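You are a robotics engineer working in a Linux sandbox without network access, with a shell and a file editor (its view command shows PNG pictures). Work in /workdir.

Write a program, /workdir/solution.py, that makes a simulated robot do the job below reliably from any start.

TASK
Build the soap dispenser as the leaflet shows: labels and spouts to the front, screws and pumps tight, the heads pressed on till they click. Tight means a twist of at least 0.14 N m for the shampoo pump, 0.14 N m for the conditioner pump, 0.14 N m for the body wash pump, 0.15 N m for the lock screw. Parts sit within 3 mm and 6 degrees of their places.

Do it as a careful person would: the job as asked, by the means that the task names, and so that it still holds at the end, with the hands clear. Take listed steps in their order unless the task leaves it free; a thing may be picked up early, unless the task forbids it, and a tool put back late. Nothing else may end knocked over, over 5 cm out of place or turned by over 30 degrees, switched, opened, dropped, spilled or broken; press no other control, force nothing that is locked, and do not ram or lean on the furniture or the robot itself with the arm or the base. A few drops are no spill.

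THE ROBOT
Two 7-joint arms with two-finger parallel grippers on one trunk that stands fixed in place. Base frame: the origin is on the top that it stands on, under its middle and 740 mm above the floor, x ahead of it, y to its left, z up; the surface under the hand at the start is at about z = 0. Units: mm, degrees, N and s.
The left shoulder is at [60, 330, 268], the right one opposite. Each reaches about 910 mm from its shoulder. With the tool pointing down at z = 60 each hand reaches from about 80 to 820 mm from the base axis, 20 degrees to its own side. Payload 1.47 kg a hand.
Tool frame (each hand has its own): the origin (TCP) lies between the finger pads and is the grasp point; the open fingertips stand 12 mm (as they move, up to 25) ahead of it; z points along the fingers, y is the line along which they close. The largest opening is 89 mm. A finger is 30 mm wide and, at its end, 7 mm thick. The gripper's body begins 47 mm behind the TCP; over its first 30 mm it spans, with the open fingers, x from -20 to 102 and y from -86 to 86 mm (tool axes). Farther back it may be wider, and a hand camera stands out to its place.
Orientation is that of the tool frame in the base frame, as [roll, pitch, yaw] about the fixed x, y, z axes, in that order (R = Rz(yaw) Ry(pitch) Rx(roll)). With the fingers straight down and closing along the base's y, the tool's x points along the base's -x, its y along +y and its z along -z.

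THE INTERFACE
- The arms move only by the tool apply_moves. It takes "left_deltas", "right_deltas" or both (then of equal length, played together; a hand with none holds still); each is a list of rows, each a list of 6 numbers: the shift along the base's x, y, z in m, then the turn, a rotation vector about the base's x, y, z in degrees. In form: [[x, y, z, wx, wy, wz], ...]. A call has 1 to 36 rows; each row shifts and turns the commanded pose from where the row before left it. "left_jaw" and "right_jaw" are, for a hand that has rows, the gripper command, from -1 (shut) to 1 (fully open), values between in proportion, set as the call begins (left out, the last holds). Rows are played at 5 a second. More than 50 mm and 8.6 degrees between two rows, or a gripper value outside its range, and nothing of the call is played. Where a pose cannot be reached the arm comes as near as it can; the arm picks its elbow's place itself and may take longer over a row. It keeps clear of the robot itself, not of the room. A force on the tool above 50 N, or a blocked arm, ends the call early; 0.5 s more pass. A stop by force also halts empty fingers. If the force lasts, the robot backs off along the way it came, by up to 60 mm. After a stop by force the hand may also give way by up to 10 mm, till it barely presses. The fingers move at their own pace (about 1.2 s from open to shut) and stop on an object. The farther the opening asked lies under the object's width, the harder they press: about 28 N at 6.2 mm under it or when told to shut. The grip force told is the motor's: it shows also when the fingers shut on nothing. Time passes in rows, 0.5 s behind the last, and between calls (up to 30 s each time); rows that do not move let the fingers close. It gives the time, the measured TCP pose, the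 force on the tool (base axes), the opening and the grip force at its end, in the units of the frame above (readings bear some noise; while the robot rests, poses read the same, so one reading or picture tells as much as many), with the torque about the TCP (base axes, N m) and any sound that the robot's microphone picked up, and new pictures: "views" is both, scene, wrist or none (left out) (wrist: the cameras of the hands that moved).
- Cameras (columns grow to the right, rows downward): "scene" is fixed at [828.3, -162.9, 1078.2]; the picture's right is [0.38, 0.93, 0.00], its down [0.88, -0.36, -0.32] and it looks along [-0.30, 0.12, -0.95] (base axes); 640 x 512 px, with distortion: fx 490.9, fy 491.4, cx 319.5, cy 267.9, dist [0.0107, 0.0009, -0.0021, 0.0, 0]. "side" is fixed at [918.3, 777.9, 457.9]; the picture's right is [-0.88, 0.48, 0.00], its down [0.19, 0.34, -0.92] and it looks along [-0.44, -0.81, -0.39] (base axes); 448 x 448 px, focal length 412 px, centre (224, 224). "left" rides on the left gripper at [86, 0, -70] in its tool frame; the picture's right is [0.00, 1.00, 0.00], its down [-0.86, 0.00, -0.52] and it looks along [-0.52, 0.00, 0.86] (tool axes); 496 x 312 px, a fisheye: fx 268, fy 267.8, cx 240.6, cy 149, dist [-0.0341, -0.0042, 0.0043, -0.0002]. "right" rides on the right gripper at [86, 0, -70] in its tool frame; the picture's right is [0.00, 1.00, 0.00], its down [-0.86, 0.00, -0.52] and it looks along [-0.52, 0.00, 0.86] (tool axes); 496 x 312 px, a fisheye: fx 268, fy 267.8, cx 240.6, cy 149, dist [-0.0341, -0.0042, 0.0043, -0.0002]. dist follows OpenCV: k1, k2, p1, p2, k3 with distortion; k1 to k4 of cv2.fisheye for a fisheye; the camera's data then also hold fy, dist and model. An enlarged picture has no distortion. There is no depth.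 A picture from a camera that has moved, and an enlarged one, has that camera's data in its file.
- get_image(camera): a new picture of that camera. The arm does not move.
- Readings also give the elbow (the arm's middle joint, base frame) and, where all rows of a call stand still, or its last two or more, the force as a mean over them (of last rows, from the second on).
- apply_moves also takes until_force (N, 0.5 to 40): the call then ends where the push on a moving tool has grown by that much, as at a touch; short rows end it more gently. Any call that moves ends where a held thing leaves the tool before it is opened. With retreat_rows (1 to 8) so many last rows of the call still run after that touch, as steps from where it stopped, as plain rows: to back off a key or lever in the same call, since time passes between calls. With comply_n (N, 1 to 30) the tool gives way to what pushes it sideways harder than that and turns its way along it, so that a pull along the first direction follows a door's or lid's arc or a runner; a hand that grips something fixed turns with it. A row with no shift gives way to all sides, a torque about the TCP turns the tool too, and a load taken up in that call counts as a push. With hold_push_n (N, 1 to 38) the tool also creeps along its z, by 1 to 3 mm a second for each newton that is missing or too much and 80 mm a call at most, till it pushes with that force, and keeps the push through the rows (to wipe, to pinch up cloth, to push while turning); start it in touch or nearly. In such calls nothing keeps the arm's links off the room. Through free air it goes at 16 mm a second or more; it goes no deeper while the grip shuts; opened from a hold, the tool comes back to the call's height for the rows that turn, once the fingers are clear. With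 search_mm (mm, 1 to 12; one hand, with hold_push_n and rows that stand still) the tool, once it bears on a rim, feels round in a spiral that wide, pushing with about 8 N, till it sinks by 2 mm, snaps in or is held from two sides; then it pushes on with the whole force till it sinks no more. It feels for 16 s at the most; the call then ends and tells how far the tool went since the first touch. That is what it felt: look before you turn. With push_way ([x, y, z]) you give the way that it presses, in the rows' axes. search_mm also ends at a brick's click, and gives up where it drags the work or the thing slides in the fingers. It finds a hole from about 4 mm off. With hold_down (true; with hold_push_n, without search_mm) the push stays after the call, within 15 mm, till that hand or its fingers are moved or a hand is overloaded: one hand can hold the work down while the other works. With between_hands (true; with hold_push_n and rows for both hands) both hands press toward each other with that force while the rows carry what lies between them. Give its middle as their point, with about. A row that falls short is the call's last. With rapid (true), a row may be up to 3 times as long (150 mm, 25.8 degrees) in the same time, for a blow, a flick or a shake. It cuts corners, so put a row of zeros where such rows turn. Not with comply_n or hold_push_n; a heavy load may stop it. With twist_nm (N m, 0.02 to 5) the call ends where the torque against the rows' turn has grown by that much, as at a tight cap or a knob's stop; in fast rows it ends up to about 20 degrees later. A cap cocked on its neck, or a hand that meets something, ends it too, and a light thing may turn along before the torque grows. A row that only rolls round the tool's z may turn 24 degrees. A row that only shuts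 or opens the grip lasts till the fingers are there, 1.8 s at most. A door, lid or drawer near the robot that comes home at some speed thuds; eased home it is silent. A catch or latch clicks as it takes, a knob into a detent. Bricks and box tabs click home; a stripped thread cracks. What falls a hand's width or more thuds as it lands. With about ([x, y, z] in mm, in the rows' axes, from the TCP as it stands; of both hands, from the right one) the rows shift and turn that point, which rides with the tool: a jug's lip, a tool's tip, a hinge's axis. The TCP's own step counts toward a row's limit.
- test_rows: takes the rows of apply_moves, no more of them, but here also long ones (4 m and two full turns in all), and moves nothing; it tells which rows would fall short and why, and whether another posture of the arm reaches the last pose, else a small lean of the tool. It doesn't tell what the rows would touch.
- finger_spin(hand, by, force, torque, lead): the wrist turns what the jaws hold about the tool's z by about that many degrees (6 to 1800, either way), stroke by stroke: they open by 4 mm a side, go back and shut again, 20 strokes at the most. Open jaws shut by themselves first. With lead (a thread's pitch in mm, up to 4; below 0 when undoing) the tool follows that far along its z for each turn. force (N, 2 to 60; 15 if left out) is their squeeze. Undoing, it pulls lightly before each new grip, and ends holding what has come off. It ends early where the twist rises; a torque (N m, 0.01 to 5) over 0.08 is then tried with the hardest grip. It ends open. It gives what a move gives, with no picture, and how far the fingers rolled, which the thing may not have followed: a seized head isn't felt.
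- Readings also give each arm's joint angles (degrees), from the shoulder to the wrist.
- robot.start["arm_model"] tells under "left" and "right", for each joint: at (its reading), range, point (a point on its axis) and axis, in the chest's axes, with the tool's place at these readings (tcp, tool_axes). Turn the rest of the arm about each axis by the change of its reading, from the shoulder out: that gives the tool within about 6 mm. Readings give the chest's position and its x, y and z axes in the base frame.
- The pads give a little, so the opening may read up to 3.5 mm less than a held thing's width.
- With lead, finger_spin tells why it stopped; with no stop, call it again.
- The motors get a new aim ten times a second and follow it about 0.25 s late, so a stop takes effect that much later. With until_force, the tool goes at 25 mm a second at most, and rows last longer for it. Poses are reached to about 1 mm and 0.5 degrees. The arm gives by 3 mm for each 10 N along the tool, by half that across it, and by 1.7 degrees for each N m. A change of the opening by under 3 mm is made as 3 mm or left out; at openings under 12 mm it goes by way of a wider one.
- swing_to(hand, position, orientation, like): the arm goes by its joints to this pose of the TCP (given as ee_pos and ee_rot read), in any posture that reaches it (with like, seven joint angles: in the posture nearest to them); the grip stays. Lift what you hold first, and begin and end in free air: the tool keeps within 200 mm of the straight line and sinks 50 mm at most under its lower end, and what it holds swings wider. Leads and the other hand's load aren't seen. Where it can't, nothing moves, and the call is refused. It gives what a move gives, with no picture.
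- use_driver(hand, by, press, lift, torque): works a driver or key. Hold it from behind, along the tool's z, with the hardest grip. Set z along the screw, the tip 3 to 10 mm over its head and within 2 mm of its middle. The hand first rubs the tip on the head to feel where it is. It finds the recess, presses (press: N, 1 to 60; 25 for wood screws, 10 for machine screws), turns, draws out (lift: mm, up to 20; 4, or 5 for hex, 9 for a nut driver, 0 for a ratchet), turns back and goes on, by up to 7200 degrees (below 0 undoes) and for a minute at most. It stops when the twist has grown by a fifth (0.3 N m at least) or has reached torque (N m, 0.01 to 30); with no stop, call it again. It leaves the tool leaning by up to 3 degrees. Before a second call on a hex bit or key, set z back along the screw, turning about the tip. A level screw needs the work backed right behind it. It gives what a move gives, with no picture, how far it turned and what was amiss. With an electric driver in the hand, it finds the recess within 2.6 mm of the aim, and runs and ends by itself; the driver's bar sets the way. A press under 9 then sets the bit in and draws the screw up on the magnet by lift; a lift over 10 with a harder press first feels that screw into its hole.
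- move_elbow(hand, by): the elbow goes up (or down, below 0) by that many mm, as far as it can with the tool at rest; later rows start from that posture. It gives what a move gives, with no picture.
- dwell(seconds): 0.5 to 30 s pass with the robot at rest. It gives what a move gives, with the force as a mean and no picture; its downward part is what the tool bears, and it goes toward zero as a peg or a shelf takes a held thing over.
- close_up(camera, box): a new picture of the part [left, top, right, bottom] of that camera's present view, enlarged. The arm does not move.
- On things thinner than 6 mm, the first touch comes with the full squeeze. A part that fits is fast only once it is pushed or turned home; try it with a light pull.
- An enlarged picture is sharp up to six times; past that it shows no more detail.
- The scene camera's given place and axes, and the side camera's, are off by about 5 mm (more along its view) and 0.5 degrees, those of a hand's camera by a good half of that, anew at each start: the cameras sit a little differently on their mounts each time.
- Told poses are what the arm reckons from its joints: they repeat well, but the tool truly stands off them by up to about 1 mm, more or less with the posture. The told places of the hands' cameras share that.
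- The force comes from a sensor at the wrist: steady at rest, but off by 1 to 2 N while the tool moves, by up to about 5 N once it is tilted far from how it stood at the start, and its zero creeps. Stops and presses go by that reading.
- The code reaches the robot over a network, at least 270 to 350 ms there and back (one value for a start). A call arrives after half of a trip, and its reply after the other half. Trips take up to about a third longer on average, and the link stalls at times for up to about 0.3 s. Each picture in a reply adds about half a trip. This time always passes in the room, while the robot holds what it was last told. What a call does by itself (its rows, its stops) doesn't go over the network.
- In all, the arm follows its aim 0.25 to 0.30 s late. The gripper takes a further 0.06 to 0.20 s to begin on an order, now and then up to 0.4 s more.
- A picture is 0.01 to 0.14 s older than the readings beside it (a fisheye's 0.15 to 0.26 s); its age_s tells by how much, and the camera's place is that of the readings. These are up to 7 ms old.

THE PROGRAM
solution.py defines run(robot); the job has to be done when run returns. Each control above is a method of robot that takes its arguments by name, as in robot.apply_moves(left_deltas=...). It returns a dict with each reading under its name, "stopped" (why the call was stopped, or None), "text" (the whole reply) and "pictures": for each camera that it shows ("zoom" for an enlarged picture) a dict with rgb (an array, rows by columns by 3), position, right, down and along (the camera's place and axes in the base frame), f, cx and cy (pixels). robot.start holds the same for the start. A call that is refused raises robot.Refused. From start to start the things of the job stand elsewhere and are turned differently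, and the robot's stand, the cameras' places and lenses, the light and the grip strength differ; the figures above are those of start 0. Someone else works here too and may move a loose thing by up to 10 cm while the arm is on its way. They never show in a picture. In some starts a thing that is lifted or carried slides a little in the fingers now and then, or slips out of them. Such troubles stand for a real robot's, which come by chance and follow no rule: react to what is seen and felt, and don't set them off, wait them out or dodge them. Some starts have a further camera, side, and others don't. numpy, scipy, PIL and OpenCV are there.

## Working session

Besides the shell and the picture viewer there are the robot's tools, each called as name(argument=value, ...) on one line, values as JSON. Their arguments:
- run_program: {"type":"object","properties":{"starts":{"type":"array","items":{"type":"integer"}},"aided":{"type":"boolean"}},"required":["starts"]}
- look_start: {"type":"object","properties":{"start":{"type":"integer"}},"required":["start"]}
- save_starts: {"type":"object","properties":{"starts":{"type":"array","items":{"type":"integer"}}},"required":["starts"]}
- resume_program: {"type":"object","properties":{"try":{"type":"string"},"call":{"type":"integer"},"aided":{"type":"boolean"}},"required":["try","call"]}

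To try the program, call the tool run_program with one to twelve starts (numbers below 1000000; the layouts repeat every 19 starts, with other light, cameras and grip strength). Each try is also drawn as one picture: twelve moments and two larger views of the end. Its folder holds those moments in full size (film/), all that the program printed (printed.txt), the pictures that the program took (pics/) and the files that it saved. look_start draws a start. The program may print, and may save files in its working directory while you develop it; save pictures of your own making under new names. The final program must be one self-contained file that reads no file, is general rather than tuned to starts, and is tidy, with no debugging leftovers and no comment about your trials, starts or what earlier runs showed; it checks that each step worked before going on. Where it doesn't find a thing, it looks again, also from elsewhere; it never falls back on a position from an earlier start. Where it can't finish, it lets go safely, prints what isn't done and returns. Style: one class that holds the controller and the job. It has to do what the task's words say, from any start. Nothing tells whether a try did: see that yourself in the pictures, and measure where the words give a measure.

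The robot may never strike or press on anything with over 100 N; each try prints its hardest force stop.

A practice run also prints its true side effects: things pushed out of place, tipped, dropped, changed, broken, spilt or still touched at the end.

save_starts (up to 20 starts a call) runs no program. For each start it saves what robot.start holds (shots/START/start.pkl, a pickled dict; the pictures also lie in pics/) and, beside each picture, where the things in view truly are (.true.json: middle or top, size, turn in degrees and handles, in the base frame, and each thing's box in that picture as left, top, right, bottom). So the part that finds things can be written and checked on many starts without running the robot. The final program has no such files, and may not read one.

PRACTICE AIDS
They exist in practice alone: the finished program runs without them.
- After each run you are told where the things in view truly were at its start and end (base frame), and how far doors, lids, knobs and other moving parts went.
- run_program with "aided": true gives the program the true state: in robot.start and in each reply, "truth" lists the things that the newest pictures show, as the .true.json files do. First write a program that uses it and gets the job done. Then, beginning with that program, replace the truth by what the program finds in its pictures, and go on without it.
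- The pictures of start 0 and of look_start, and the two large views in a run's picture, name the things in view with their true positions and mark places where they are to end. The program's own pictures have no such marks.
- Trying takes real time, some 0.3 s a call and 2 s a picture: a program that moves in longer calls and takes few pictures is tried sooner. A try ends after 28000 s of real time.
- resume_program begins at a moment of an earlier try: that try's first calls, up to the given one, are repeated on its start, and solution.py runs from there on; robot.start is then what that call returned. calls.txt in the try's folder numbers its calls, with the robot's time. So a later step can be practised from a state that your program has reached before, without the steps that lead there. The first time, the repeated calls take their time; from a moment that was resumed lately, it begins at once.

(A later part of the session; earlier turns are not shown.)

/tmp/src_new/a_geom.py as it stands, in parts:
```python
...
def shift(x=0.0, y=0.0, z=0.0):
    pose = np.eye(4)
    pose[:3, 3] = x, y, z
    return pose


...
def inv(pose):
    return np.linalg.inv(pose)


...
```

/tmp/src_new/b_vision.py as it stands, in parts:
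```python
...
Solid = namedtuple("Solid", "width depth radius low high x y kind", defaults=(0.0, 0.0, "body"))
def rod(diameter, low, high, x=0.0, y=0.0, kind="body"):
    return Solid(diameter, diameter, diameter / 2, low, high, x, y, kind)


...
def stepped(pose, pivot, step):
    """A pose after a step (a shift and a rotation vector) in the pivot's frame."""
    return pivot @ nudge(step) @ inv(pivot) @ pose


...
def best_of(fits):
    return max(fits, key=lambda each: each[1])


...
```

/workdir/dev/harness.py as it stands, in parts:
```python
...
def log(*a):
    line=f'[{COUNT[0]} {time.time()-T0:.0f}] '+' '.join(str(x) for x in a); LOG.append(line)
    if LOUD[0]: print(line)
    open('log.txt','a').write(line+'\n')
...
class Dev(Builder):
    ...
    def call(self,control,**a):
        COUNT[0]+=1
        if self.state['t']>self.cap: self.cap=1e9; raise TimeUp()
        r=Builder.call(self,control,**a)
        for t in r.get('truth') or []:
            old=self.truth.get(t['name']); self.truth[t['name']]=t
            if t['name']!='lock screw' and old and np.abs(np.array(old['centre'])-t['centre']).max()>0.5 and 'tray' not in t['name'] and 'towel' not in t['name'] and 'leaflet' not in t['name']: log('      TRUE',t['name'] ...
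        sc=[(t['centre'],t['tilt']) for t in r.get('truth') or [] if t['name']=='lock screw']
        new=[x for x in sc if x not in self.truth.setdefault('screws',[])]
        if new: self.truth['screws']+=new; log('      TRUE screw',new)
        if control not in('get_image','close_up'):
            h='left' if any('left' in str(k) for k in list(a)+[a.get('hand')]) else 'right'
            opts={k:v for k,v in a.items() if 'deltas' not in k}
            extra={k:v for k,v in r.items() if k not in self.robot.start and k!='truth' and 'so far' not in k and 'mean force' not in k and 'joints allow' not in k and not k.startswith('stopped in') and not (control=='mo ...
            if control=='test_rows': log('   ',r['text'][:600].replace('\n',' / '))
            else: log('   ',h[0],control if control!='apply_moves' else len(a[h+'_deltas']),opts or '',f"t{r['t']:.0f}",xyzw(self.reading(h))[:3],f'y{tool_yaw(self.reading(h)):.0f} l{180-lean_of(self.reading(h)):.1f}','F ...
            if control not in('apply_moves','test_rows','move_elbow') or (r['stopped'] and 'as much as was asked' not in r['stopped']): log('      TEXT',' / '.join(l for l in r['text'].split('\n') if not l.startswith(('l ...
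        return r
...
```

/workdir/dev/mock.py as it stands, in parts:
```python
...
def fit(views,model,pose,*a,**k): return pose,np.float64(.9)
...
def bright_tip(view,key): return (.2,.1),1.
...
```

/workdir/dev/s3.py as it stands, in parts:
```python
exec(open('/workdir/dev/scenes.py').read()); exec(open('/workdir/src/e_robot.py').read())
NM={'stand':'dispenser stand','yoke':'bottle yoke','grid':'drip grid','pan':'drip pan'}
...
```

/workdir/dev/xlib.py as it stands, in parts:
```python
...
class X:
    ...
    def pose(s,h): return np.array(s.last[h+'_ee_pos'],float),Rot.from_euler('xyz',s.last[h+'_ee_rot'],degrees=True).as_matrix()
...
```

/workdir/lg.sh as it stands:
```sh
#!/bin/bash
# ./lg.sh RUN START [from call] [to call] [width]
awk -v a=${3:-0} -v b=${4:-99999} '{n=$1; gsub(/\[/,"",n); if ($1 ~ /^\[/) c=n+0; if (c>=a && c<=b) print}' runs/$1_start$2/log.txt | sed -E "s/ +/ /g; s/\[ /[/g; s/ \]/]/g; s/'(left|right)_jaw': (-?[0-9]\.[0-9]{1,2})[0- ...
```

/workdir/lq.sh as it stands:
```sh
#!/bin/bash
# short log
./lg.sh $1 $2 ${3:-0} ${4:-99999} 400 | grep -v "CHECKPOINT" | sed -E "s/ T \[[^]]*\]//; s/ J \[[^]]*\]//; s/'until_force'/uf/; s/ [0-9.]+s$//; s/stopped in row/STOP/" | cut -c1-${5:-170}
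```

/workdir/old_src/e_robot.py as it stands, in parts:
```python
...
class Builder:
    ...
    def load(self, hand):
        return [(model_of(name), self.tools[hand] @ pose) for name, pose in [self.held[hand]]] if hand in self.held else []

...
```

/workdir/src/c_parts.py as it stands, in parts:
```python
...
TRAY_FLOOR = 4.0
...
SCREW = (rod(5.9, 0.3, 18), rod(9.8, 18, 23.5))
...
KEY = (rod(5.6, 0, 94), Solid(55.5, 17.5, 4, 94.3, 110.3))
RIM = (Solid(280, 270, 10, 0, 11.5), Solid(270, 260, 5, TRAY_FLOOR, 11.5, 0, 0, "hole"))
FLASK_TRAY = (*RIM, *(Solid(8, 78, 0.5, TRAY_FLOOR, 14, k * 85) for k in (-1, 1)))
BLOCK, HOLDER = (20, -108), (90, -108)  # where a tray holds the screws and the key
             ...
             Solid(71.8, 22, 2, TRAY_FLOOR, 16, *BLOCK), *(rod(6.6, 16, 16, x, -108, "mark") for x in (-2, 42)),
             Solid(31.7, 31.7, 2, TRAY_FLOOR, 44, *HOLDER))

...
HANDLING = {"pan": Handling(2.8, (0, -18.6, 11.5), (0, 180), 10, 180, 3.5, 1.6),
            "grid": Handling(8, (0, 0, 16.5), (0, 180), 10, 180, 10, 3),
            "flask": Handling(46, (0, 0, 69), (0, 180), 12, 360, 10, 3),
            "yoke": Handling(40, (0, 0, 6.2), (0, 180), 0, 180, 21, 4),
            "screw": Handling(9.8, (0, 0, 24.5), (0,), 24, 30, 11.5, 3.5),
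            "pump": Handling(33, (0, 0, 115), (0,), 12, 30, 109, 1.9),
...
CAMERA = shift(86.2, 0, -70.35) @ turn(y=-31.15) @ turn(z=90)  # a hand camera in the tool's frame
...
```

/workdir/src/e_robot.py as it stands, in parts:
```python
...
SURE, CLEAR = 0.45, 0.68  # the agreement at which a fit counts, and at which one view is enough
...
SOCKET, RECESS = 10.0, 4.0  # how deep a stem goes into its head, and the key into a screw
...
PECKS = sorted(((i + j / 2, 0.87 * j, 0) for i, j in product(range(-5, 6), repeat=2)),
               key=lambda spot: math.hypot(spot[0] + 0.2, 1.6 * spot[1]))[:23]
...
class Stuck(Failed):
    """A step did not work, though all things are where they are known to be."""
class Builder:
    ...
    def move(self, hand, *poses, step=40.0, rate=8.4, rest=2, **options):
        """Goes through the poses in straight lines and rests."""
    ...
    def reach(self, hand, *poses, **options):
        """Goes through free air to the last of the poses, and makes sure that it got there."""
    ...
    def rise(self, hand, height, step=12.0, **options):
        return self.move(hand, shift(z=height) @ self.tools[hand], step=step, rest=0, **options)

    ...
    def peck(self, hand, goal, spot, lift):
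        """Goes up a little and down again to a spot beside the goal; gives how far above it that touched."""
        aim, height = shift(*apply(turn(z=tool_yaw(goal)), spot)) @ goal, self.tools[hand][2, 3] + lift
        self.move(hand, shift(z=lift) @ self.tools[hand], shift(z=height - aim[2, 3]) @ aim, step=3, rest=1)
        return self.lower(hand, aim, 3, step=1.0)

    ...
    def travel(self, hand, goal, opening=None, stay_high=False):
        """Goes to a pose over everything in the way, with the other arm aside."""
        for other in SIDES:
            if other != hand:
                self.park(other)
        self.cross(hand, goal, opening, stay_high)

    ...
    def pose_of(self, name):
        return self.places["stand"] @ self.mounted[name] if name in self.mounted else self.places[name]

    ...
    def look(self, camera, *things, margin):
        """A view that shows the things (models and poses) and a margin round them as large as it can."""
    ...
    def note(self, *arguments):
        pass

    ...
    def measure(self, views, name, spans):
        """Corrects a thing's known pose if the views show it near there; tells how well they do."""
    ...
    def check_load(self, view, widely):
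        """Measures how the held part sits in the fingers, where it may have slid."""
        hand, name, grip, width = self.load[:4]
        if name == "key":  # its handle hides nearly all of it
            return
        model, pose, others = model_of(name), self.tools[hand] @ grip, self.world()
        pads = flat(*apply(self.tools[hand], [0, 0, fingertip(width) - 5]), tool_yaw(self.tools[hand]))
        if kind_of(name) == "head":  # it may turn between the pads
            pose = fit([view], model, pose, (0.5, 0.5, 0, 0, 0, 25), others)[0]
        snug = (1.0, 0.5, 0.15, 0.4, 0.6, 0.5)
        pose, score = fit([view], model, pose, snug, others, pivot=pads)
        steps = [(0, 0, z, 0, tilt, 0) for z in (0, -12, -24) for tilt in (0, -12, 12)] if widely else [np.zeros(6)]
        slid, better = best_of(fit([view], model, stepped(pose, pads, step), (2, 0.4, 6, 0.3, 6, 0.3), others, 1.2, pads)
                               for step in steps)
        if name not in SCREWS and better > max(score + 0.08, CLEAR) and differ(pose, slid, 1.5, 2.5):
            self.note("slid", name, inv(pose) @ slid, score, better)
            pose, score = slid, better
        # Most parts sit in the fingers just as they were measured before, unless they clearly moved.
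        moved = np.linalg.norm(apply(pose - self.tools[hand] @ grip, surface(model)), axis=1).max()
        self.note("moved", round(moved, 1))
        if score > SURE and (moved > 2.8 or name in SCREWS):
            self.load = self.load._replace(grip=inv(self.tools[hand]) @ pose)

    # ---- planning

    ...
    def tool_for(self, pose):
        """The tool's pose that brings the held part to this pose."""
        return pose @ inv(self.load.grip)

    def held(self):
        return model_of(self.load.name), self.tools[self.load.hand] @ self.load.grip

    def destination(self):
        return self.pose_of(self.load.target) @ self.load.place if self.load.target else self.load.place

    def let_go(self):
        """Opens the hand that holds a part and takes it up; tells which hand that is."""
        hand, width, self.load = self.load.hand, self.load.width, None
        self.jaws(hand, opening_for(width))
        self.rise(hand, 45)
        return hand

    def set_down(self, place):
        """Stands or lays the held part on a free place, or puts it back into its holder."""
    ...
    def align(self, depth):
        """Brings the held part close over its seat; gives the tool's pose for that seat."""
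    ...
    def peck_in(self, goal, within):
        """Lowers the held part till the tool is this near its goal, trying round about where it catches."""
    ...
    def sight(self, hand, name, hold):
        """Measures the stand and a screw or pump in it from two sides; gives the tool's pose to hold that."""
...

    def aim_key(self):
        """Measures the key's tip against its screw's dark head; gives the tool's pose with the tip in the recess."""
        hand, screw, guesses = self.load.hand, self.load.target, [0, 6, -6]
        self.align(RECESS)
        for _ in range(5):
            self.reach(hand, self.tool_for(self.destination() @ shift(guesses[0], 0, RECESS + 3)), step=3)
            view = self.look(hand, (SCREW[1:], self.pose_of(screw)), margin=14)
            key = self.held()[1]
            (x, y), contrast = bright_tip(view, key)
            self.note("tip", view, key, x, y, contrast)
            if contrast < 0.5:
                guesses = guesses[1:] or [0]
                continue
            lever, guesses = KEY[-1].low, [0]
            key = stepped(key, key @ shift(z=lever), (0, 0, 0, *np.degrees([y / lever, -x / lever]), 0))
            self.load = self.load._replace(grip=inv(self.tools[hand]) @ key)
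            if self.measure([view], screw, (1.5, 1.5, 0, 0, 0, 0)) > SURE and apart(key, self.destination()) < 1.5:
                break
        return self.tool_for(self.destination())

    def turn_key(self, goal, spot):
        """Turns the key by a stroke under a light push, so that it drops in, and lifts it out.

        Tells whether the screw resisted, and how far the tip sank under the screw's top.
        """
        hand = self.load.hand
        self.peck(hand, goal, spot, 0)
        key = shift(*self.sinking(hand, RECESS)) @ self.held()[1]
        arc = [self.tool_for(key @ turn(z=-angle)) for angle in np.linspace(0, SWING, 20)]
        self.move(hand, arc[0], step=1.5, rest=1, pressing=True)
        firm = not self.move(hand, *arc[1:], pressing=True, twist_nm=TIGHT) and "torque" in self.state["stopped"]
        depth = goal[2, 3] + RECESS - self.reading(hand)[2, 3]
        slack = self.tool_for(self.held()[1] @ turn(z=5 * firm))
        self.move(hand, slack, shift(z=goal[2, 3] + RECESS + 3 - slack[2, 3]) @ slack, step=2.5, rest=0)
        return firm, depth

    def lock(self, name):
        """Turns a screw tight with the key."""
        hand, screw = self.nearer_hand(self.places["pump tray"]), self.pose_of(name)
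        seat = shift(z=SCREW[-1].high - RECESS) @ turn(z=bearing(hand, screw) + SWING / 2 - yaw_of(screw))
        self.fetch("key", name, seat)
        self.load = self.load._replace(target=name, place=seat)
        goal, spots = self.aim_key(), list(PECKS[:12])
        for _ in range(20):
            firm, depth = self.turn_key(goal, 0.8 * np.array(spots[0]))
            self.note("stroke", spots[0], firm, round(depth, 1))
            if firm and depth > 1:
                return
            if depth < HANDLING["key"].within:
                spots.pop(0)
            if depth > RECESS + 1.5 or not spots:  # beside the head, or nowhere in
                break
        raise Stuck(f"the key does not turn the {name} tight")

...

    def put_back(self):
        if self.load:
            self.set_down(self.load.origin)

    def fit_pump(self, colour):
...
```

```bash
cd /workdir && python3 - <<'EOF'
s=open('src/c_parts.py').read()
s=s.replace('''RIM = (Solid(280''','''KEY_HOLDER = (Solid(31.7, 31.7, 2, 0, 40), rod(7.6, 40, 40, kind="mark"))
RIM = (Solid(280''')
s=s.replace('''             Solid(31.7, 31.7, 2, TRAY_FLOOR, 44, *HOLDER))''','''             KEY_HOLDER[0]._replace(low=TRAY_FLOOR, high=TRAY_FLOOR + 40, x=HOLDER[0], y=HOLDER[1]))''') if False else s
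open('src/c_parts.py','w').write(s)
s=open('src/e_robot.py').read()
a=s.index("    def aim_key(self):"); b=s.index("    def turn_key(self")
s=s[:a]+'''    def sight_tip(self, top):
        """Looks for the key's tip against a screw's dark top, and corrects the grip; gives how far off that was."""
        hand, lever = self.load.hand, KEY[-1].low
        eye = (inv(self.load.grip) @ CAMERA)[:3, 3]
        self.rise(hand, 9, step=3)
        for guess in (0, 6, -6, 12, -12):
            self.reach(hand, self.tool_for(top @ shift(guess + 9 * eye[0] / eye[2], 0, 9)), step=3)
            view = self.look(hand, (SCREW[1:], self.pose_of(self.load.target)), margin=16)
            key = self.held()[1]
            (x, y), contrast = bright_tip(view, key)
            self.note("tip", view, key, x, y, contrast)
            if contrast > 0.5:
                self.settle(stepped(key, key @ shift(z=lever), (0, 0, 0, *np.degrees([y / lever, -x / lever]), 0)))
                self.measure([view], self.load.target, (1.5, 1.5, 0, 0, 0, 0))
                return math.hypot(x, y)
        return 0

    def gauge_key(self):
        """Finds how the key sits in the fingers, where it may have slid: by a touch on its screw's rim, and by sight."""
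        self.align(RECESS + 16)
        for _ in range(4):
            top = self.destination() @ shift(z=RECESS)
            slide = self.peck(self.load.hand, self.tool_for(shift(z=-7) @ top), (0, 3.5, 0), 0) - 7
            self.note("touched", round(slide, 1))
            self.settle(shift(z=-slide if self.state["stopped"] else -8) @ self.held()[1])
            if self.sight_tip(top) < 1.5:
                return

'''+s[b:]
s=s.replace('''        goal, spots = self.aim_key(), list(PECKS[:12])
''','''        self.gauge_key()
        goal, spots = self.tool_for(self.destination()), list(PECKS[:12])
''')
s=s.replace('''            if firm and depth > 1:
                return
            if depth < HANDLING["key"].within:
                spots.pop(0)
''','''            if depth < HANDLING["key"].within:
                spots.pop(0)
            elif firm:
                return
''')
s=s.replace('''    def put_back(self):
        if self.load:
            self.set_down(self.load.origin)
''','''    def stow_key(self):
        """Puts the key back into its holder; if it misses the hole, it has slid and is gauged anew."""
        hand, place, depth = self.load.hand, self.load.origin, KEY_HOLDER[0].high
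        for again in range(3):
            if again:
                self.gauge_key()
            self.travel(hand, self.tool_for(shift(z=depth + 40) @ place))
            view = self.look(hand, (KEY_HOLDER, place), margin=12)
            place = best_of([(place, SURE), fit([view], KEY_HOLDER, place, (6, 6, 0, 0, 0, 1), [self.held()])])[0]
            self.reach(hand, self.tool_for(shift(z=depth + 16) @ place), step=10, rest=0)
            if self.peck_in(self.tool_for(shift(z=-2) @ place), depth / 3):
                self.places["key"] = place
                self.let_go()
                return
            self.rise(hand, 30)
        raise Stuck("the key does not go into its holder")

    def put_back(self):
        """Returns what a hand holds to where it came from."""
        if self.load and self.load.name == "key":
            self.stow_key()
        elif self.load:
            self.set_down(self.load.origin)
''')
s=s.replace('''    def destination(self):
''','''    def settle(self, pose):
        """Takes note that the held part is at this pose."""
        self.load = self.load._replace(grip=inv(self.tools[self.load.hand]) @ pose)

    def destination(self):
''')
s=s.replace('''            self.load = self.load._replace(grip=inv(self.tools[hand]) @ pose)

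    # ---- planning''','''            self.settle(pose)

    # ---- planning''')
s=s.replace('''        if name == "key":  # its handle hides nearly all of it
''','''        if name == "key":  # its handle is too round for a fit: see gauge_key
''')
open('src/e_robot.py','w').write(s)
EOF
cat dev/mock.py; cat mk.sh; cat /tmp/mt12.py
```

```text
exec(open('/workdir/dev/s3.py').read().split("if __name__")[0])
LY={2:(-5,-124,0),18:(1,-126,180),8:(-3,-91,180),14:(29,-91,15),15:(-23,-99,85),3:(30,-159,120)}
def true_screws(s,A):
    out=[]
    for x in truth(s)['lock screw']:
        if x['tilt']>45:
            a=LY[s]; out.append(A@flat(a[0],a[1],4 if a[1]>-140 else 0,a[2])@LYING["screw"])
        else: out.append(shift(*x['centre'][:2],4))
    if len(out)<2: out.append(A@shift(-2,-108,4))
    return out
class Refused(Exception): pass
class Mock:
    Refused=Refused
    def __init__(self,s):
        self.start=pickle.load(open(f'/workdir/shots/{s}/start.pkl','rb')); self.st=dict(self.start); self.t=0; self.calls=0; self.pics=0; self.low=(99,)
        self.T={}
        for h in SIDES:
            p=shift(*self.st[h+'_ee_pos']); p[:3,:3]=Rotation.from_euler('xyz',self.st[h+'_ee_rot'],degrees=True).as_matrix(); self.T[h]=p
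        self.j7={h:self.st[h+'_joint angles'][6] for h in SIDES}; self.maxj=0; self.jw=''; self.far=0
    def reply(self,stopped=None):
        r=dict(self.st); self.calls+=1
        for h,p in self.T.items():
            r[h+'_ee_pos']=p[:3,3].tolist(); r[h+'_ee_rot']=Rotation.from_matrix(p[:3,:3]).as_euler('xyz',degrees=True).tolist()
            r[h+'_joint angles']=POSTURE[:6]+[self.j7[h]]; r[h+'_elbow']=shoulder(h)+[0,0,200]
        r['stopped']=stopped; r['t']=self.t; return r
    def apply_moves(self,**a):
        for h in SIDES:
            if h+'_deltas' in a:
                rows=np.array(a[h+'_deltas']); assert len(rows)<=36; self.t+=len(rows)*.2+.9
                assert np.linalg.norm(rows[:,:3],axis=1).max()<=.05 and np.linalg.norm(rows[:,3:],axis=1).max()<=(24 if not rows[:,3:5].any() else 8.6),rows
                if h+'_jaw' in a:
                    g=44.5*(a[h+'_jaw']+1); self.st[h+'_finger_gap']=g if g>1 else self.b.lasthold.width; self.st[h+'_gripper_force']=0 if g>1 else 28
                b=self.b; skip=b.touching
                R=relief(b.world(skip),0); gp=surface(gripper(round(self.st[h+'_finger_gap'])))
                if a.get('until_force',0)>=18: rows=rows[:3]
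                if a.get('until_force',0)==3 and 'running' in b.what: rows=rows[:-5]
                if a.get('until_force',0)==3 and 'tighten' in b.what and b.load: rows=rows[:-7]
                ab=self.T[h][:3,3]+a['about'] if 'about' in a else None
                for r in rows:
                    p=self.T[h]; c=p[:3,3] if ab is None else ab; q=shift(*(c+1000*r[:3]))@turn(*r[3:])@shift(*-c)@p
                    self.j7[h]+=SIDES[h]*wrap(wrist_turn(h,q)-wrist_turn(h,p)); self.T[h]=q; self.maxj=max(self.maxj,abs(self.j7[h])); self.jw=b.what if abs(self.j7[h])==self.maxj else self.jw
                    if 'until_force' in a: self.t+=max(0,np.linalg.norm(r[:3])*1000/25-.2)
                    self.low=min(self.low,(round(headroom(R,apply(q,gp)).min(),1),b.what,self.calls))
                    d=np.linalg.norm(arm_line(h,q)[0]-shoulder(h))
                    if d>642: print('   stretch',round(d),b.what,q[:3,3].round())
                    self.far=max(self.far,d)
        r=self.reply('torque' if 'twist_nm' in a and (self.calls%3==0 or 'tighten' in b.what) or a.get('until_force',0)>=18 else None)
        if a.get('until_force',0)>=28: r['heard']='snap'
        return r
    def finger_spin(self,hand,by,lead,**a):
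        self.T[hand]=shift(z=-3*lead)@self.T[hand]; self.t+=65; return self.reply('the torque asked' if lead<.3 or lead>2 else None)
    def move_elbow(self,**a): return self.reply()
    def dwell(self,**a): return self.reply()
    def use_driver(self,**a): self.t+=30; return self.reply()
def fit(views,model,pose,*a,**k): return pose,np.float64(.9)
def refine(views,model,pose,*a,**k): return pose
def agreement(*a,**k): return .9
def dark_spots(views,area,near,reach,others,tint): return np.array([apply(p,[0,0,12]) for p in B.TS if p[2,3]<50]+[[500,300,17.]])
def fit_screw(views,spot,others):
    p=min(B.TS,key=lambda p:apart(p@shift(z=12),spot)); return p,np.float64(.8 if apart(p@shift(z=12),spot)<16 else .2)
def shows_label(view,pose): return not differ(pose,B.TP[B.touching],5,10)
def bright_tip(view,key): return (.2,.1),1.
def colour_share(*a): return 1.
def in_sight(view,points,others=()): return np.ones(len(points),bool)
def search(views,part,area,tint,keep):
    n=[k for k in PARTS if PARTS[k].model==part.model and PARTS[k].colour==part.colour][0]; p=B.TP[n]
    return [p@inv(part.posture)] if upright(p)==upright(part.posture) else [shift(1,1)]
class MB(Builder):
    touching=None; what=''; drops={}
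    def look(self,*a,**k): self.robot.pics+=1; self.robot.t+=.6; return {}
    def survey(self):
        self.overview(); self.places.update(self.TP)
        for hand in SIDES:
            stand=self.places['stand']
            for spin,height in((-115,175),(-40,215),(40,165),(115,190)): self.look_from(hand,bearing(hand,stand)+spin,40,height,STAND,stand,10)
    def find(self,views,name,part,area):
        Builder.find(self,views,name,part,area); p=self.TP[name]
        return p,np.float64(.8 if upright(p)==upright(part.posture) else .3)
    def face_front(self,name): self.touching=name; Builder.face_front(self,name)
    def take(self,name,*a):
        self.touching=name; Builder.take(self,name,*a)
        if name in SCREWS: self.TS=[p for p in self.TS if apart(p,self.load.origin)>5]
        if name in self.drops:
            self.TP[name]=self.drops.pop(name)(self,name); self.robot.st[self.load.hand+'_finger_gap']=0.; self.rise(self.load.hand,10)
    def set_down(self,place):
        name=self.load.name; Builder.set_down(self,place); self.TP[name]=place
        if name in SCREWS: self.TS.append(place)
    def tighten(self,name,*a): self.touching=name; self.lasthold=holds(kind_of(name))[0]; Builder.tighten(self,name,*a)
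    def peck(self,hand,goal,spot,lift):
        r=Builder.peck(self,hand,goal,spot,lift); return r+12 if spot[1]==5.5 else r+8*('head' in self.load.name)
    def press(self,hand,force): Builder.press(self,hand,force); self.clicked=True
    def attempt(self,st,lost): self.what=st.what; return Builder.attempt(self,st,lost)
    def shove(self,name): self.touching=name; self.pre=self.places[name]; Builder.shove(self,name)
    def note(self,w,*a):
        if w=='shove':
            cost,hand,gap,st,en=a
            if cost<np.inf: d=en[:3,3]-st[:3,3]; d*=1-4/np.linalg.norm(d); self.TS=[shift(*d)@p if apart(p,self.pre)<3 else p for p in self.TS]; self.plans.append(f'SHOVE{hand[0]}{180-lean_of(st):.0f}g{gap}d{np.linalg.norm(d):.0f}/{cost:.1f}')
        if w=='plan':
            name,(hand,hold),take,cost,start,goal,aside=a; self.lasthold=hold
            tool=start@hold.pose
            self.plans.append(f"{''.join(x[0] for x in name.split()) if ' ' in name else name[:2]}:{hand[0]}{180-lean_of(tool):.0f}/{take:.1f}+{cost:.1f}"+('*' if aside else '')+(f'@{goal[:2,3].round()}w{hold.width}' if aside else ''))
rng=np.random.default_rng(int(os.environ.get('SEED',0)))
def fallen(b,name):
    R=relief(b.world(name),2)
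    while True:
        x,y=b.places['stand'][:2,3]+rng.uniform(-1,1,2)*(150,330); z=4*b.on_tray((x,y,0)); p=flat(x,y,z,rng.uniform(0,360))@LYING[kind_of(name)]
        if x>b.places['stand'][0,3]-110 and ground(R,apply(p,surface(model_of(name)))).max()<=z+.5: b.plans.append(f'DROP{x:.0f},{y:.0f},{heading(p[:,2]):.0f}/9'); return p
if __name__=='__main__':
  for s in map(int,sys.argv[1:]):
    t=time.time(); r=Mock(s); B=b=MB(r); r.b=b; b.drops={n:fallen for n in os.environ.get('DROP','').split(',') if n}; b.plans=[]; b.TP=true_places(s); b.TS=true_screws(s,b.TP['pump tray'])
    import io,contextlib; o=io.StringIO()
    with contextlib.redirect_stdout(o): b.build()
    L=list(dict.fromkeys(l[:90] for l in o.getvalue().split('\n') if l and 'is built' not in l)); print(s,*L[:3],f't{r.t:.0f} calls{r.calls} pics{r.pics} j7 {r.maxj:.0f} {r.jw[-12:]} far{r.far:.0f} low {r.low[0]:.1f} {r.low[1][4:]}',f'',' '.join(p for p in b.plans[6:] if 'SHOVE' in p or sum(map(float,p.split('/')[1].split('*')[0].split('+')))>3),flush=True)
#!/bin/bash
cd /workdir; export OMP_NUM_THREADS=1; (timeout 550 python3 dev/mock.py 0 2 3 6 8 9 10 11 12 13 > /tmp/o0 2>&1 & timeout 550 python3 dev/mock.py 1 4 5 7 14 15 16 17 18 > /tmp/o1 2>&1; wait); sort -n /tmp/o0 /tmp/o1 | cut -c1-260
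src=open('/workdir/dev/mock.py').read().split("if __name__=='__main__':\n  for s")[0]; exec(src)
def log(*a): print(*[str(x)[:600] for x in a])
import traceback
Dev=MB; guarded=lambda f:f
exec(open('/workdir/dev/t12.py').read())
for s in map(int,sys.argv[1:]):
    r=Mock(s); B=b=T12(r); r.b=b; b.plans=[]; b.TP=true_places(s); b.TS=true_screws(s,b.TP['pump tray']); b.build(); print(s,r.t,r.low,r.maxj,b.plans[6:])
```

```bash
cd /workdir && sed -i 's/self.tool_for(shift(z=-7) @ top), (0, 3.5, 0), 0) - 7/self.tool_for(shift(z=-10) @ top), (0, 3.5, 0), 0) - 10/' src/e_robot.py && python3 - <<'EOF'
s=open('dev/mock.py').read()
s=s.replace("        r=Builder.peck(self,hand,goal,spot,lift); return","        if spot[1]==3.5: self.move(hand,shift(z=10)@goal); self.state['stopped']='touch'; return 10.2\n        r=Builder.peck(self,hand,goal,spot,lift); return")
open('dev/mock.py','w').write(s)
EOF
for s in 173 177 178 179 180 181 185 186 187 188; do echo -n "$s: "; python3 - $s <<'EOF'
import re,sys
L=open(f'/workdir/runs/021_start{sys.argv[1]}/log.txt').read()
parts=re.split(r'STEP the (\w+) head',L)[1:]
for c,t in zip(parts[::2],parts[1::2]):
    P=re.findall(r'pressing \[([^\]]*)\] \[([^\]]*)\] (\w+)',t)
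    P=[(list(map(float,a.split())),list(map(float,b.split())),k) for a,b,k in P]
    sh=re.findall(r'short \w+ head \[[^\]]*\] (\S+)',t)
    if P: print(c[0],f'pk{len(sh)} n{len(P)} F{max(p[1][2] for p in P):.0f} lat{max((p[1][0]**2+p[1][1]**2)**.5 for p in P):.0f} dz{P[-1][0][2]:.0f} {P[-1][2][0]}',end=' | ')
print()
EOF
done; for s in 173 177 178 179 180 181 184 185 186 187 188 189; do echo -n "$s: "; grep -v "head\|key" runs/021_start$s/log.txt | grep "\] short" | awk '{print $4$5}' | sed 's/\[.*//' | uniq -c | awk '$1>2{printf "%s×%s ",$2,$1}'; echo; done
```

```text
173: o pk1 n11 F24 lat5 dz-16 T | g pk1 n7 F17 lat1 dz-6 T | b pk1 n9 F22 lat1 dz-8 T | 
177: o pk1 n21 F26 lat2 dz-5 T | g pk1 n7 F16 lat1 dz-7 T | b pk1 n6 F12 lat2 dz-7 T | 
178: o pk1 n8 F17 lat2 dz-7 T | g pk1 n5 F9 lat1 dz-6 T | b pk1 n9 F22 lat2 dz-9 T | 
179: o pk1 n7 F15 lat1 dz-8 T | g pk1 n5 F9 lat1 dz-6 T | b pk1 n6 F14 lat1 dz-6 T | 
180: o pk1 n22 F24 lat1 dz-4 T | b pk1 n7 F15 lat1 dz-7 T | g pk1 n7 F15 lat2 dz-8 T | 
181: o pk1 n6 F12 lat2 dz-7 T | g pk2 n7 F14 lat3 dz-7 T | b pk1 n8 F15 lat2 dz-7 T | 
185: o pk1 n7 F18 lat2 dz-8 T | g pk1 n9 F23 lat2 dz-10 T | b pk1 n7 F17 lat2 dz-8 T | 
186: o pk3 n6 F12 lat1 dz-7 T | g pk1 n19 F25 lat2 dz-4 T | b pk1 n8 F19 lat2 dz-8 T | 
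187: o pk3 n9 F22 lat1 dz-9 T | g pk2 n8 F19 lat1 dz-7 T | b pk1 n7 F15 lat1 dz-7 T | 
188: o pk2 n7 F14 lat1 dz-7 T | g pk18 n8 F18 lat2 dz-7 T | b pk1 n8 F22 lat2 dz-4 F | 
173: firstscrew×4 secondscrew×3 
177: pan×5 secondscrew×4 
178: firstscrew×3 secondscrew×12 
179: firstscrew×5 secondscrew×4 
180: 
181: 
184: pan×8 
185: secondscrew×4 
186: secondscrew×4 
187: secondscrew×23 
188: grid×29 firstscrew×15 secondscrew×3 
189: secondscrew×3 
```

```bash
cd /workdir && for s in 187 178; do N=$(grep "STEP the second screw" runs/021_start$s/log.txt | head -1 | sed 's/\[\([0-9]*\) .*/\1/'); ./lq.sh 021 $s $N $((N+75)) 150 | awk '/STEP running/{exit} {print}' | grep "PLAN\|fit\|moved\|short\|TRUE screw\|seated" | sed 's/short second screw//; s/TRUE screw/T/' | tr '\n' ';' | cut -c1-2600; echo; echo; done
```

```text
183 fit50 first screw [526.21 -56.85 108.94 -105.22 0.] d [-0.28 0.19 -0.56 0. 0. -0.] score 0.90;183 seated first screw 0.9 [-0.28 0.19 -0.56 0. 0. -0.];187 fit51 pump tray [526.04 362.6 0. 90.68 0.] d [-0.9 0.04 0. 0. 0. 0.39] score 0.70;187 fit52 inspect [633.73 361.79 4. 0. 0.] d [-0.01 0.34 0. 0. 0. 0.] score 0.91;187 PLAN second screw left w9.8 take 0.0 lean 0 wound -3 cost 0.0 ;189 fit53 second screw [633.64 362.03 4. 0. 0.] d [-0.1 0.24 0. 0. 0. 0.] score 0.83;193 T [([633.0, 363.0, 16.0], 1)];194 T [([633.0, 363.0, 36.0], 1)];195 T [([581.0, 145.0, 166.0], 1)];196 moved 1.0;196 fit54 held second screw [581.39 143.34 156.05 -15.28 0.13] d [0.98 -0.17 0. -0.03 -0.06 -0.] score 0.67;196 fit55 stand [536.5 49.23 0. -105.16 0.] d [-0.99 1.35 0. 0. 0. 0.06] score 0.76;197 T [([581.0, 146.0, 145.0], 0)];198 T [([581.0, 145.0, 135.0], 0)];199 moved 1.4;199 fit56 held second screw [583.11 143.06 125.14 -15.27 0.42] d [1.19 -0.16 -0.06 0.04 0.44 -0.] score 0.90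;199 fit57 yoke [554.76 43.65 115. 74.84 0.] d [-0.26 -0.01 0. 0. 0. 0.] score 0.91;200 T [([580.0, 146.0, 135.0], 0)];201 T [([580.0, 146.0, 127.0], 0)];201  [0. 0.] 7.5;202 T [([579.0, 146.0, 129.0], 0)];203 T [([579.0, 147.0, 127.0], 0)];203  [-0.9 0.] 7.4;204 T [([580.0, 146.0, 129.0], 0)];205  [0.9 0.] 7.4;206 T [([580.0, 147.0, 129.0], 0)];207 T [([580.0, 147.0, 127.0], 0)];207  [-0.45 0.78] 7.8;208 T [([579.0, 145.0, 129.0], 1)];209 T [([579.0, 145.0, 127.0], 1)];209  [-0.45 -0.78] 7.5;211  [0.45 0.78] 7.2;212 T [([580.0, 144.0, 129.0], 0)];213 T [([580.0, 144.0, 127.0], 0)];213  [0.45 -0.78] 7.3;214 T [([578.0, 147.0, 129.0], 0)];215 T [([578.0, 147.0, 127.0], 0)];215  [-1.8 0.] 7.5;217  [-1.35 0.78] 7.3;218 T [([578.0, 146.0, 129.0], 0)];219 T [([578.0, 146.0, 127.0], 0)];219  [-1.35 -0.78] 7.4;220 T [([581.0, 146.0, 128.0], 1)];221 T [([581.0, 146.0, 127.0], 1)];221  [1.35 0.78] 7.5;222 T [([581.0, 145.0, 129.0], 0)];223 T [([581.0, 145.0, 127.0], 0)];223  [1.35 -0.78] 7.4;225 T [([582.0, 146.0, 127.0], 1)];225  [1.8 0.] 7.1;226 T [([577.0, 148.0, 128.0], 1)];227 T [([577.0, 147.0, 127.0], 1)];227  [-2.25 0.78] 7.3;228 T [([577.0, 146.0, 129.0], 0)];229  [-2.25 -0.78] 7.2;230 T [([579.0, 147.0, 129.0], 1)];231 T [([580.0, 147.0, 127.0], 1)];231  [0. 1.57] 7.2;232 T [([579.0, 144.0, 129.0], 1)];233 T [([579.0, 144.0, 127.0], 1)];233  [0. -1.57] 7.2;234 T [([527.0, -56.0, 121.0], 0), ([577.0, 147.0, 128.0], 0)];235  [-2.7 0.] 7.2;236 T [([579.0, 148.0, 129.0], 1)];237 T [([579.0, 148.0, 127.0], 1)];237  [-0.9 1.57] 7.5;238 T [([578.0, 145.0, 129.0], 1)];239 T [([578.0, 145.0, 127.0], 1)];239


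199 fit50 first screw [605.52 -11.96 108.41 -65.78 0.] d [1.27 -0.3 -1.09 0. 0. -0.] score 0.94;199 seated first screw 0.94 [1.27 -0.3 -1.09 0. 0. -0.];203 fit51 pump tray [496.64 304.58 0. 86.47 0.] d [-0.01 -0.02 0. 0. 0. 0.01] score 0.68;203 fit52 inspect [603.61 296.03 4. 0. 0.] d [0.12 0.27 0. 0. 0. 0.] score 0.73;203 PLAN second screw left w9.8 take 0.0 lean 0 wound 4 cost 0.0 ;205 fit53 second screw [604.13 295.06 4. 0. 0.] d [0.51 -0.97 0. 0. 0. 0.] score 0.79;209 T [([604.0, 295.0, 16.0], 2)];210 T [([604.0, 295.0, 36.0], 2)];211 T [([416.0, -97.0, 168.0], 2)];212 T [([416.0, -96.0, 168.0], 2)];212 moved 0.1;212 fit54 held second screw [415.87 -96.66 156.46 -35.81 0.11] d [-0.03 -0.03 -0. 0.07 0.01 0.] score 0.76;212 fit55 stand [503.55 -38.41 0. -156.07 0.] d [0.16 2.93 0. 0. 0. -0.29] score 0.76;213 T [([417.0, -98.0, 147.0], 2)];214 T [([416.0, -98.0, 137.0], 2)];215 moved 0.2;215 fit56 held second screw [415.96 -98.21 125.16 -36.32 0.4] d [-0.21 0.03 0.02 0.46 0.18 -0.] score 0.85;215 fit57 yoke [511.27 -55.93 115. 23.93 0.] d [-0.04 0.22 -0. 0. 0. 0.] score 0.88;217 T [([416.0, -98.0, 127.0], 2)];217  [0. 0.] 5.6;218 T [([416.0, -97.0, 129.0], 2)];219 T [([416.0, -97.0, 127.0], 2)];219  [-0.9 0.] 5.4;220 T [([416.0, -98.0, 129.0], 2)];221 T [([417.0, -98.0, 127.0], 2)];221  [0.9 0.] 5.6;222 T [([417.0, -97.0, 129.0], 2)];223 T [([417.0, -97.0, 127.0], 2)];223  [-0.45 0.78] 5.5;224 T [([415.0, -98.0, 129.0], 2)];225 T [([415.0, -98.0, 127.0], 2)];225  [-0.45 -0.78] 5.8;227  [0.45 0.78] 5.6;229  [0.45 -0.78] 5.7;230 T [([415.0, -97.0, 129.0], 2)];231 T [([415.0, -97.0, 127.0], 2)];231  [-1.8 0.] 5.7;232 T [([415.0, -96.0, 129.0], 2)];233 T [([415.0, -96.0, 127.0], 2)];233  [-1.35 0.78] 5.7;235  [-1.35 -0.78] 5.6;236 T [([417.0, -98.0, 129.0], 2)];237  [1.35 0.78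] 5.3;238 T [([417.0, -99.0, 129.0], 2)];239 T [([417.0, -100.0, 121.0], 0)];239  [1.35 -0.78] -0.2;240 T [([417.0, -99.0, 121.0], 0)];242 fit58 second screw [416.8 -98.89 108.37 -36.07 0.] d [0.93 -0.28 -1.13 0. 0. 0.] score 0.92;242 seated second screw 0.92 [0.93 -0.28 -1.13 0. 0. 0.];
```

```bash
cd /workdir && python3 - <<'EOF'
import re,glob,numpy as np
R=[]
for p in sorted(glob.glob('runs/0[12]*/log.txt')):
    if p[5:8]<'016': continue
    L=open(p).read()
    for m in re.finditer(r'((?:\[\d+ \d+\] short (?:first|second) screw [^\n]*\n(?:(?!\[\d+ \d+\] (?:short|STEP|FAILED))[^\n]*\n)*)+)',L):
        S=re.findall(r'short \w+ screw \[([^\]]*)\] (\S+)',m[1]); S=[(np.array(a.split(),float),float(b)) for a,b in S]
        mv=re.findall(r'held \w+ screw \[[^\]]*\] d \[([^\]]*)\]',L[max(0,m.start()-3500):m.start()])[-2:]
        dx=sum(np.array(x.split(),float)[0] for x in mv) if mv else 0
        if len(S)>1: R.append((p[5:-8],len(S),np.median([s[1] for s in S[:-1]]),S[-1][0],S[-1][1],dx))
        else: R.append((p[5:-8],1,np.nan,S[-1][0],S[-1][1],dx))
print(len(R),'first-peck',sum(r[1]==1 for r in R))
for r in sorted([r for r in R if r[1]>1],key=lambda r:r[2]): print(r[0][-9:],r[1],f'{r[2]:.1f}',r[3],r[4],f'dx{r[5]:.1f}',end=' | ')
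EOF
```

```text
78 first-peck 29
_start189 3 2.2 [0. 0.] 0.2 dx-0.0 | _start186 4 2.4 [-0.9  0. ] -0.5 dx-0.1 | _start173 3 2.5 [0. 0.] 0.0 dx-0.1 | _start179 4 2.8 [-0.9  0. ] -0.3 dx-0.0 | _start185 4 2.8 [-0.9  0. ] -0.5 dx-0.1 | _start103 16 3.7 [0. 0.] -0.7 dx2.8 | _start105 2 4.2 [-0.9  0. ] -0.6 dx-0.6 | _start107 2 4.3 [-0.9  0. ] -1.7 dx-4.9 | _start110 2 4.5 [-0.9  0. ] -1.9 dx1.1 | _start101 2 5.2 [-0.9  0. ] -0.9 dx-1.0 | _start141 17 5.2 [ 0.   -1.57] -1.2 dx-0.1 | _start188 15 5.2 [-2.25 -0.78] -0.7 dx-0.4 | _start135 8 5.3 [-1.8  0. ] 0.6 dx-0.3 | _start135 2 5.3 [-0.9  0. ] -0.5 dx0.3 | _start136 2 5.3 [-0.9  0. ] -0.6 dx0.0 | _start148 2 5.3 [-0.9  0. ] -0.5 dx-0.6 | _start157 2 5.3 [-0.9  0. ] 0.0 dx-0.4 | _start177 2 5.3 [-0.9  0. ] -0.8 dx-0.4 | _start179 5 5.3 [-0.45 -0.78] -0.9 dx-0.3 | _start107 27 5.4 [4.05 0.78] 5.6 dx2.4 | _start178 3 5.5 [0.9 0. ] 1.0 dx-0.1 | _start103 3 5.5 [0.9 0. ] -0.6 dx-0.6 | _start136 2 5.5 [-0.9  0. ] -0.4 dx-0.2 | _start153 8 5.5 [-1.8  0. ] -0.3 dx-1.1 | _start177 4 5.5 [-0.45  0.78] -0.4 dx-0.7 | 6_start98 8 5.6 [-1.8  0. ] -0.5 dx0.1 | _start159 3 5.6 [0.9 0. ] -0.1 dx-0.0 | _start173 4 5.6 [-0.45  0.78] -0.3 dx-0.3 | _start178 12 5.6 [ 1.35 -0.78] -0.2 dx-0.2 | _start142 3 5.7 [0.9 0. ] 0.9 dx-0.1 | _start140 3 5.7 [0.9 0. ] -0.3 dx0.1 | _start139 2 5.7 [-0.9  0. ] -0.2 dx-0.3 | _start186 2 5.7 [-0.9  0. ] -0.4 dx-0.8 | _start161 5 5.8 [-0.45 -0.78] -0.2 dx-1.2 | _start139 2 5.8 [-0.9  0. ] -0.1 dx-0.6 | _start148 3 5.8 [0.9 0. ] 0.1 dx0.3 | _start152 5 5.8 [-0.45 -0.78] -0.4 dx-0.2 | _start150 3 5.8 [0.9 0. ] 0.0 dx-0.3 | _start150 2 5.9 [-0.9  0. ] -0.5 dx0.1 | _start151 4 5.9 [-0.45  0.78] -0.5 dx-1.3 | _start181 2 5.9 [-0.9  0. ] -0.2 dx-0.1 | _start163 8 6.0 [-1.8  0. ] 1.9 dx0.3 | _start151 5 6.1 [-0.45 -0.78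] 0.0 dx0.2 | _start147 9 6.2 [-1.35  0.78] 0.0 dx-0.2 | _start142 17 6.5 [ 0.   -1.57] 0.9 dx1.0 | _start187 23 7.3 [2.25 0.78] 1.5 dx2.2 | _start188 3 9.0 [-1.8  0. ] -0.1 dx-1.0 | 6_start97 3 12.4 [0.9 0. ] 0.9 dx-1.8 | _start105 25 13.8 [3.15 0.78] 2.1 dx6.8 | 
```

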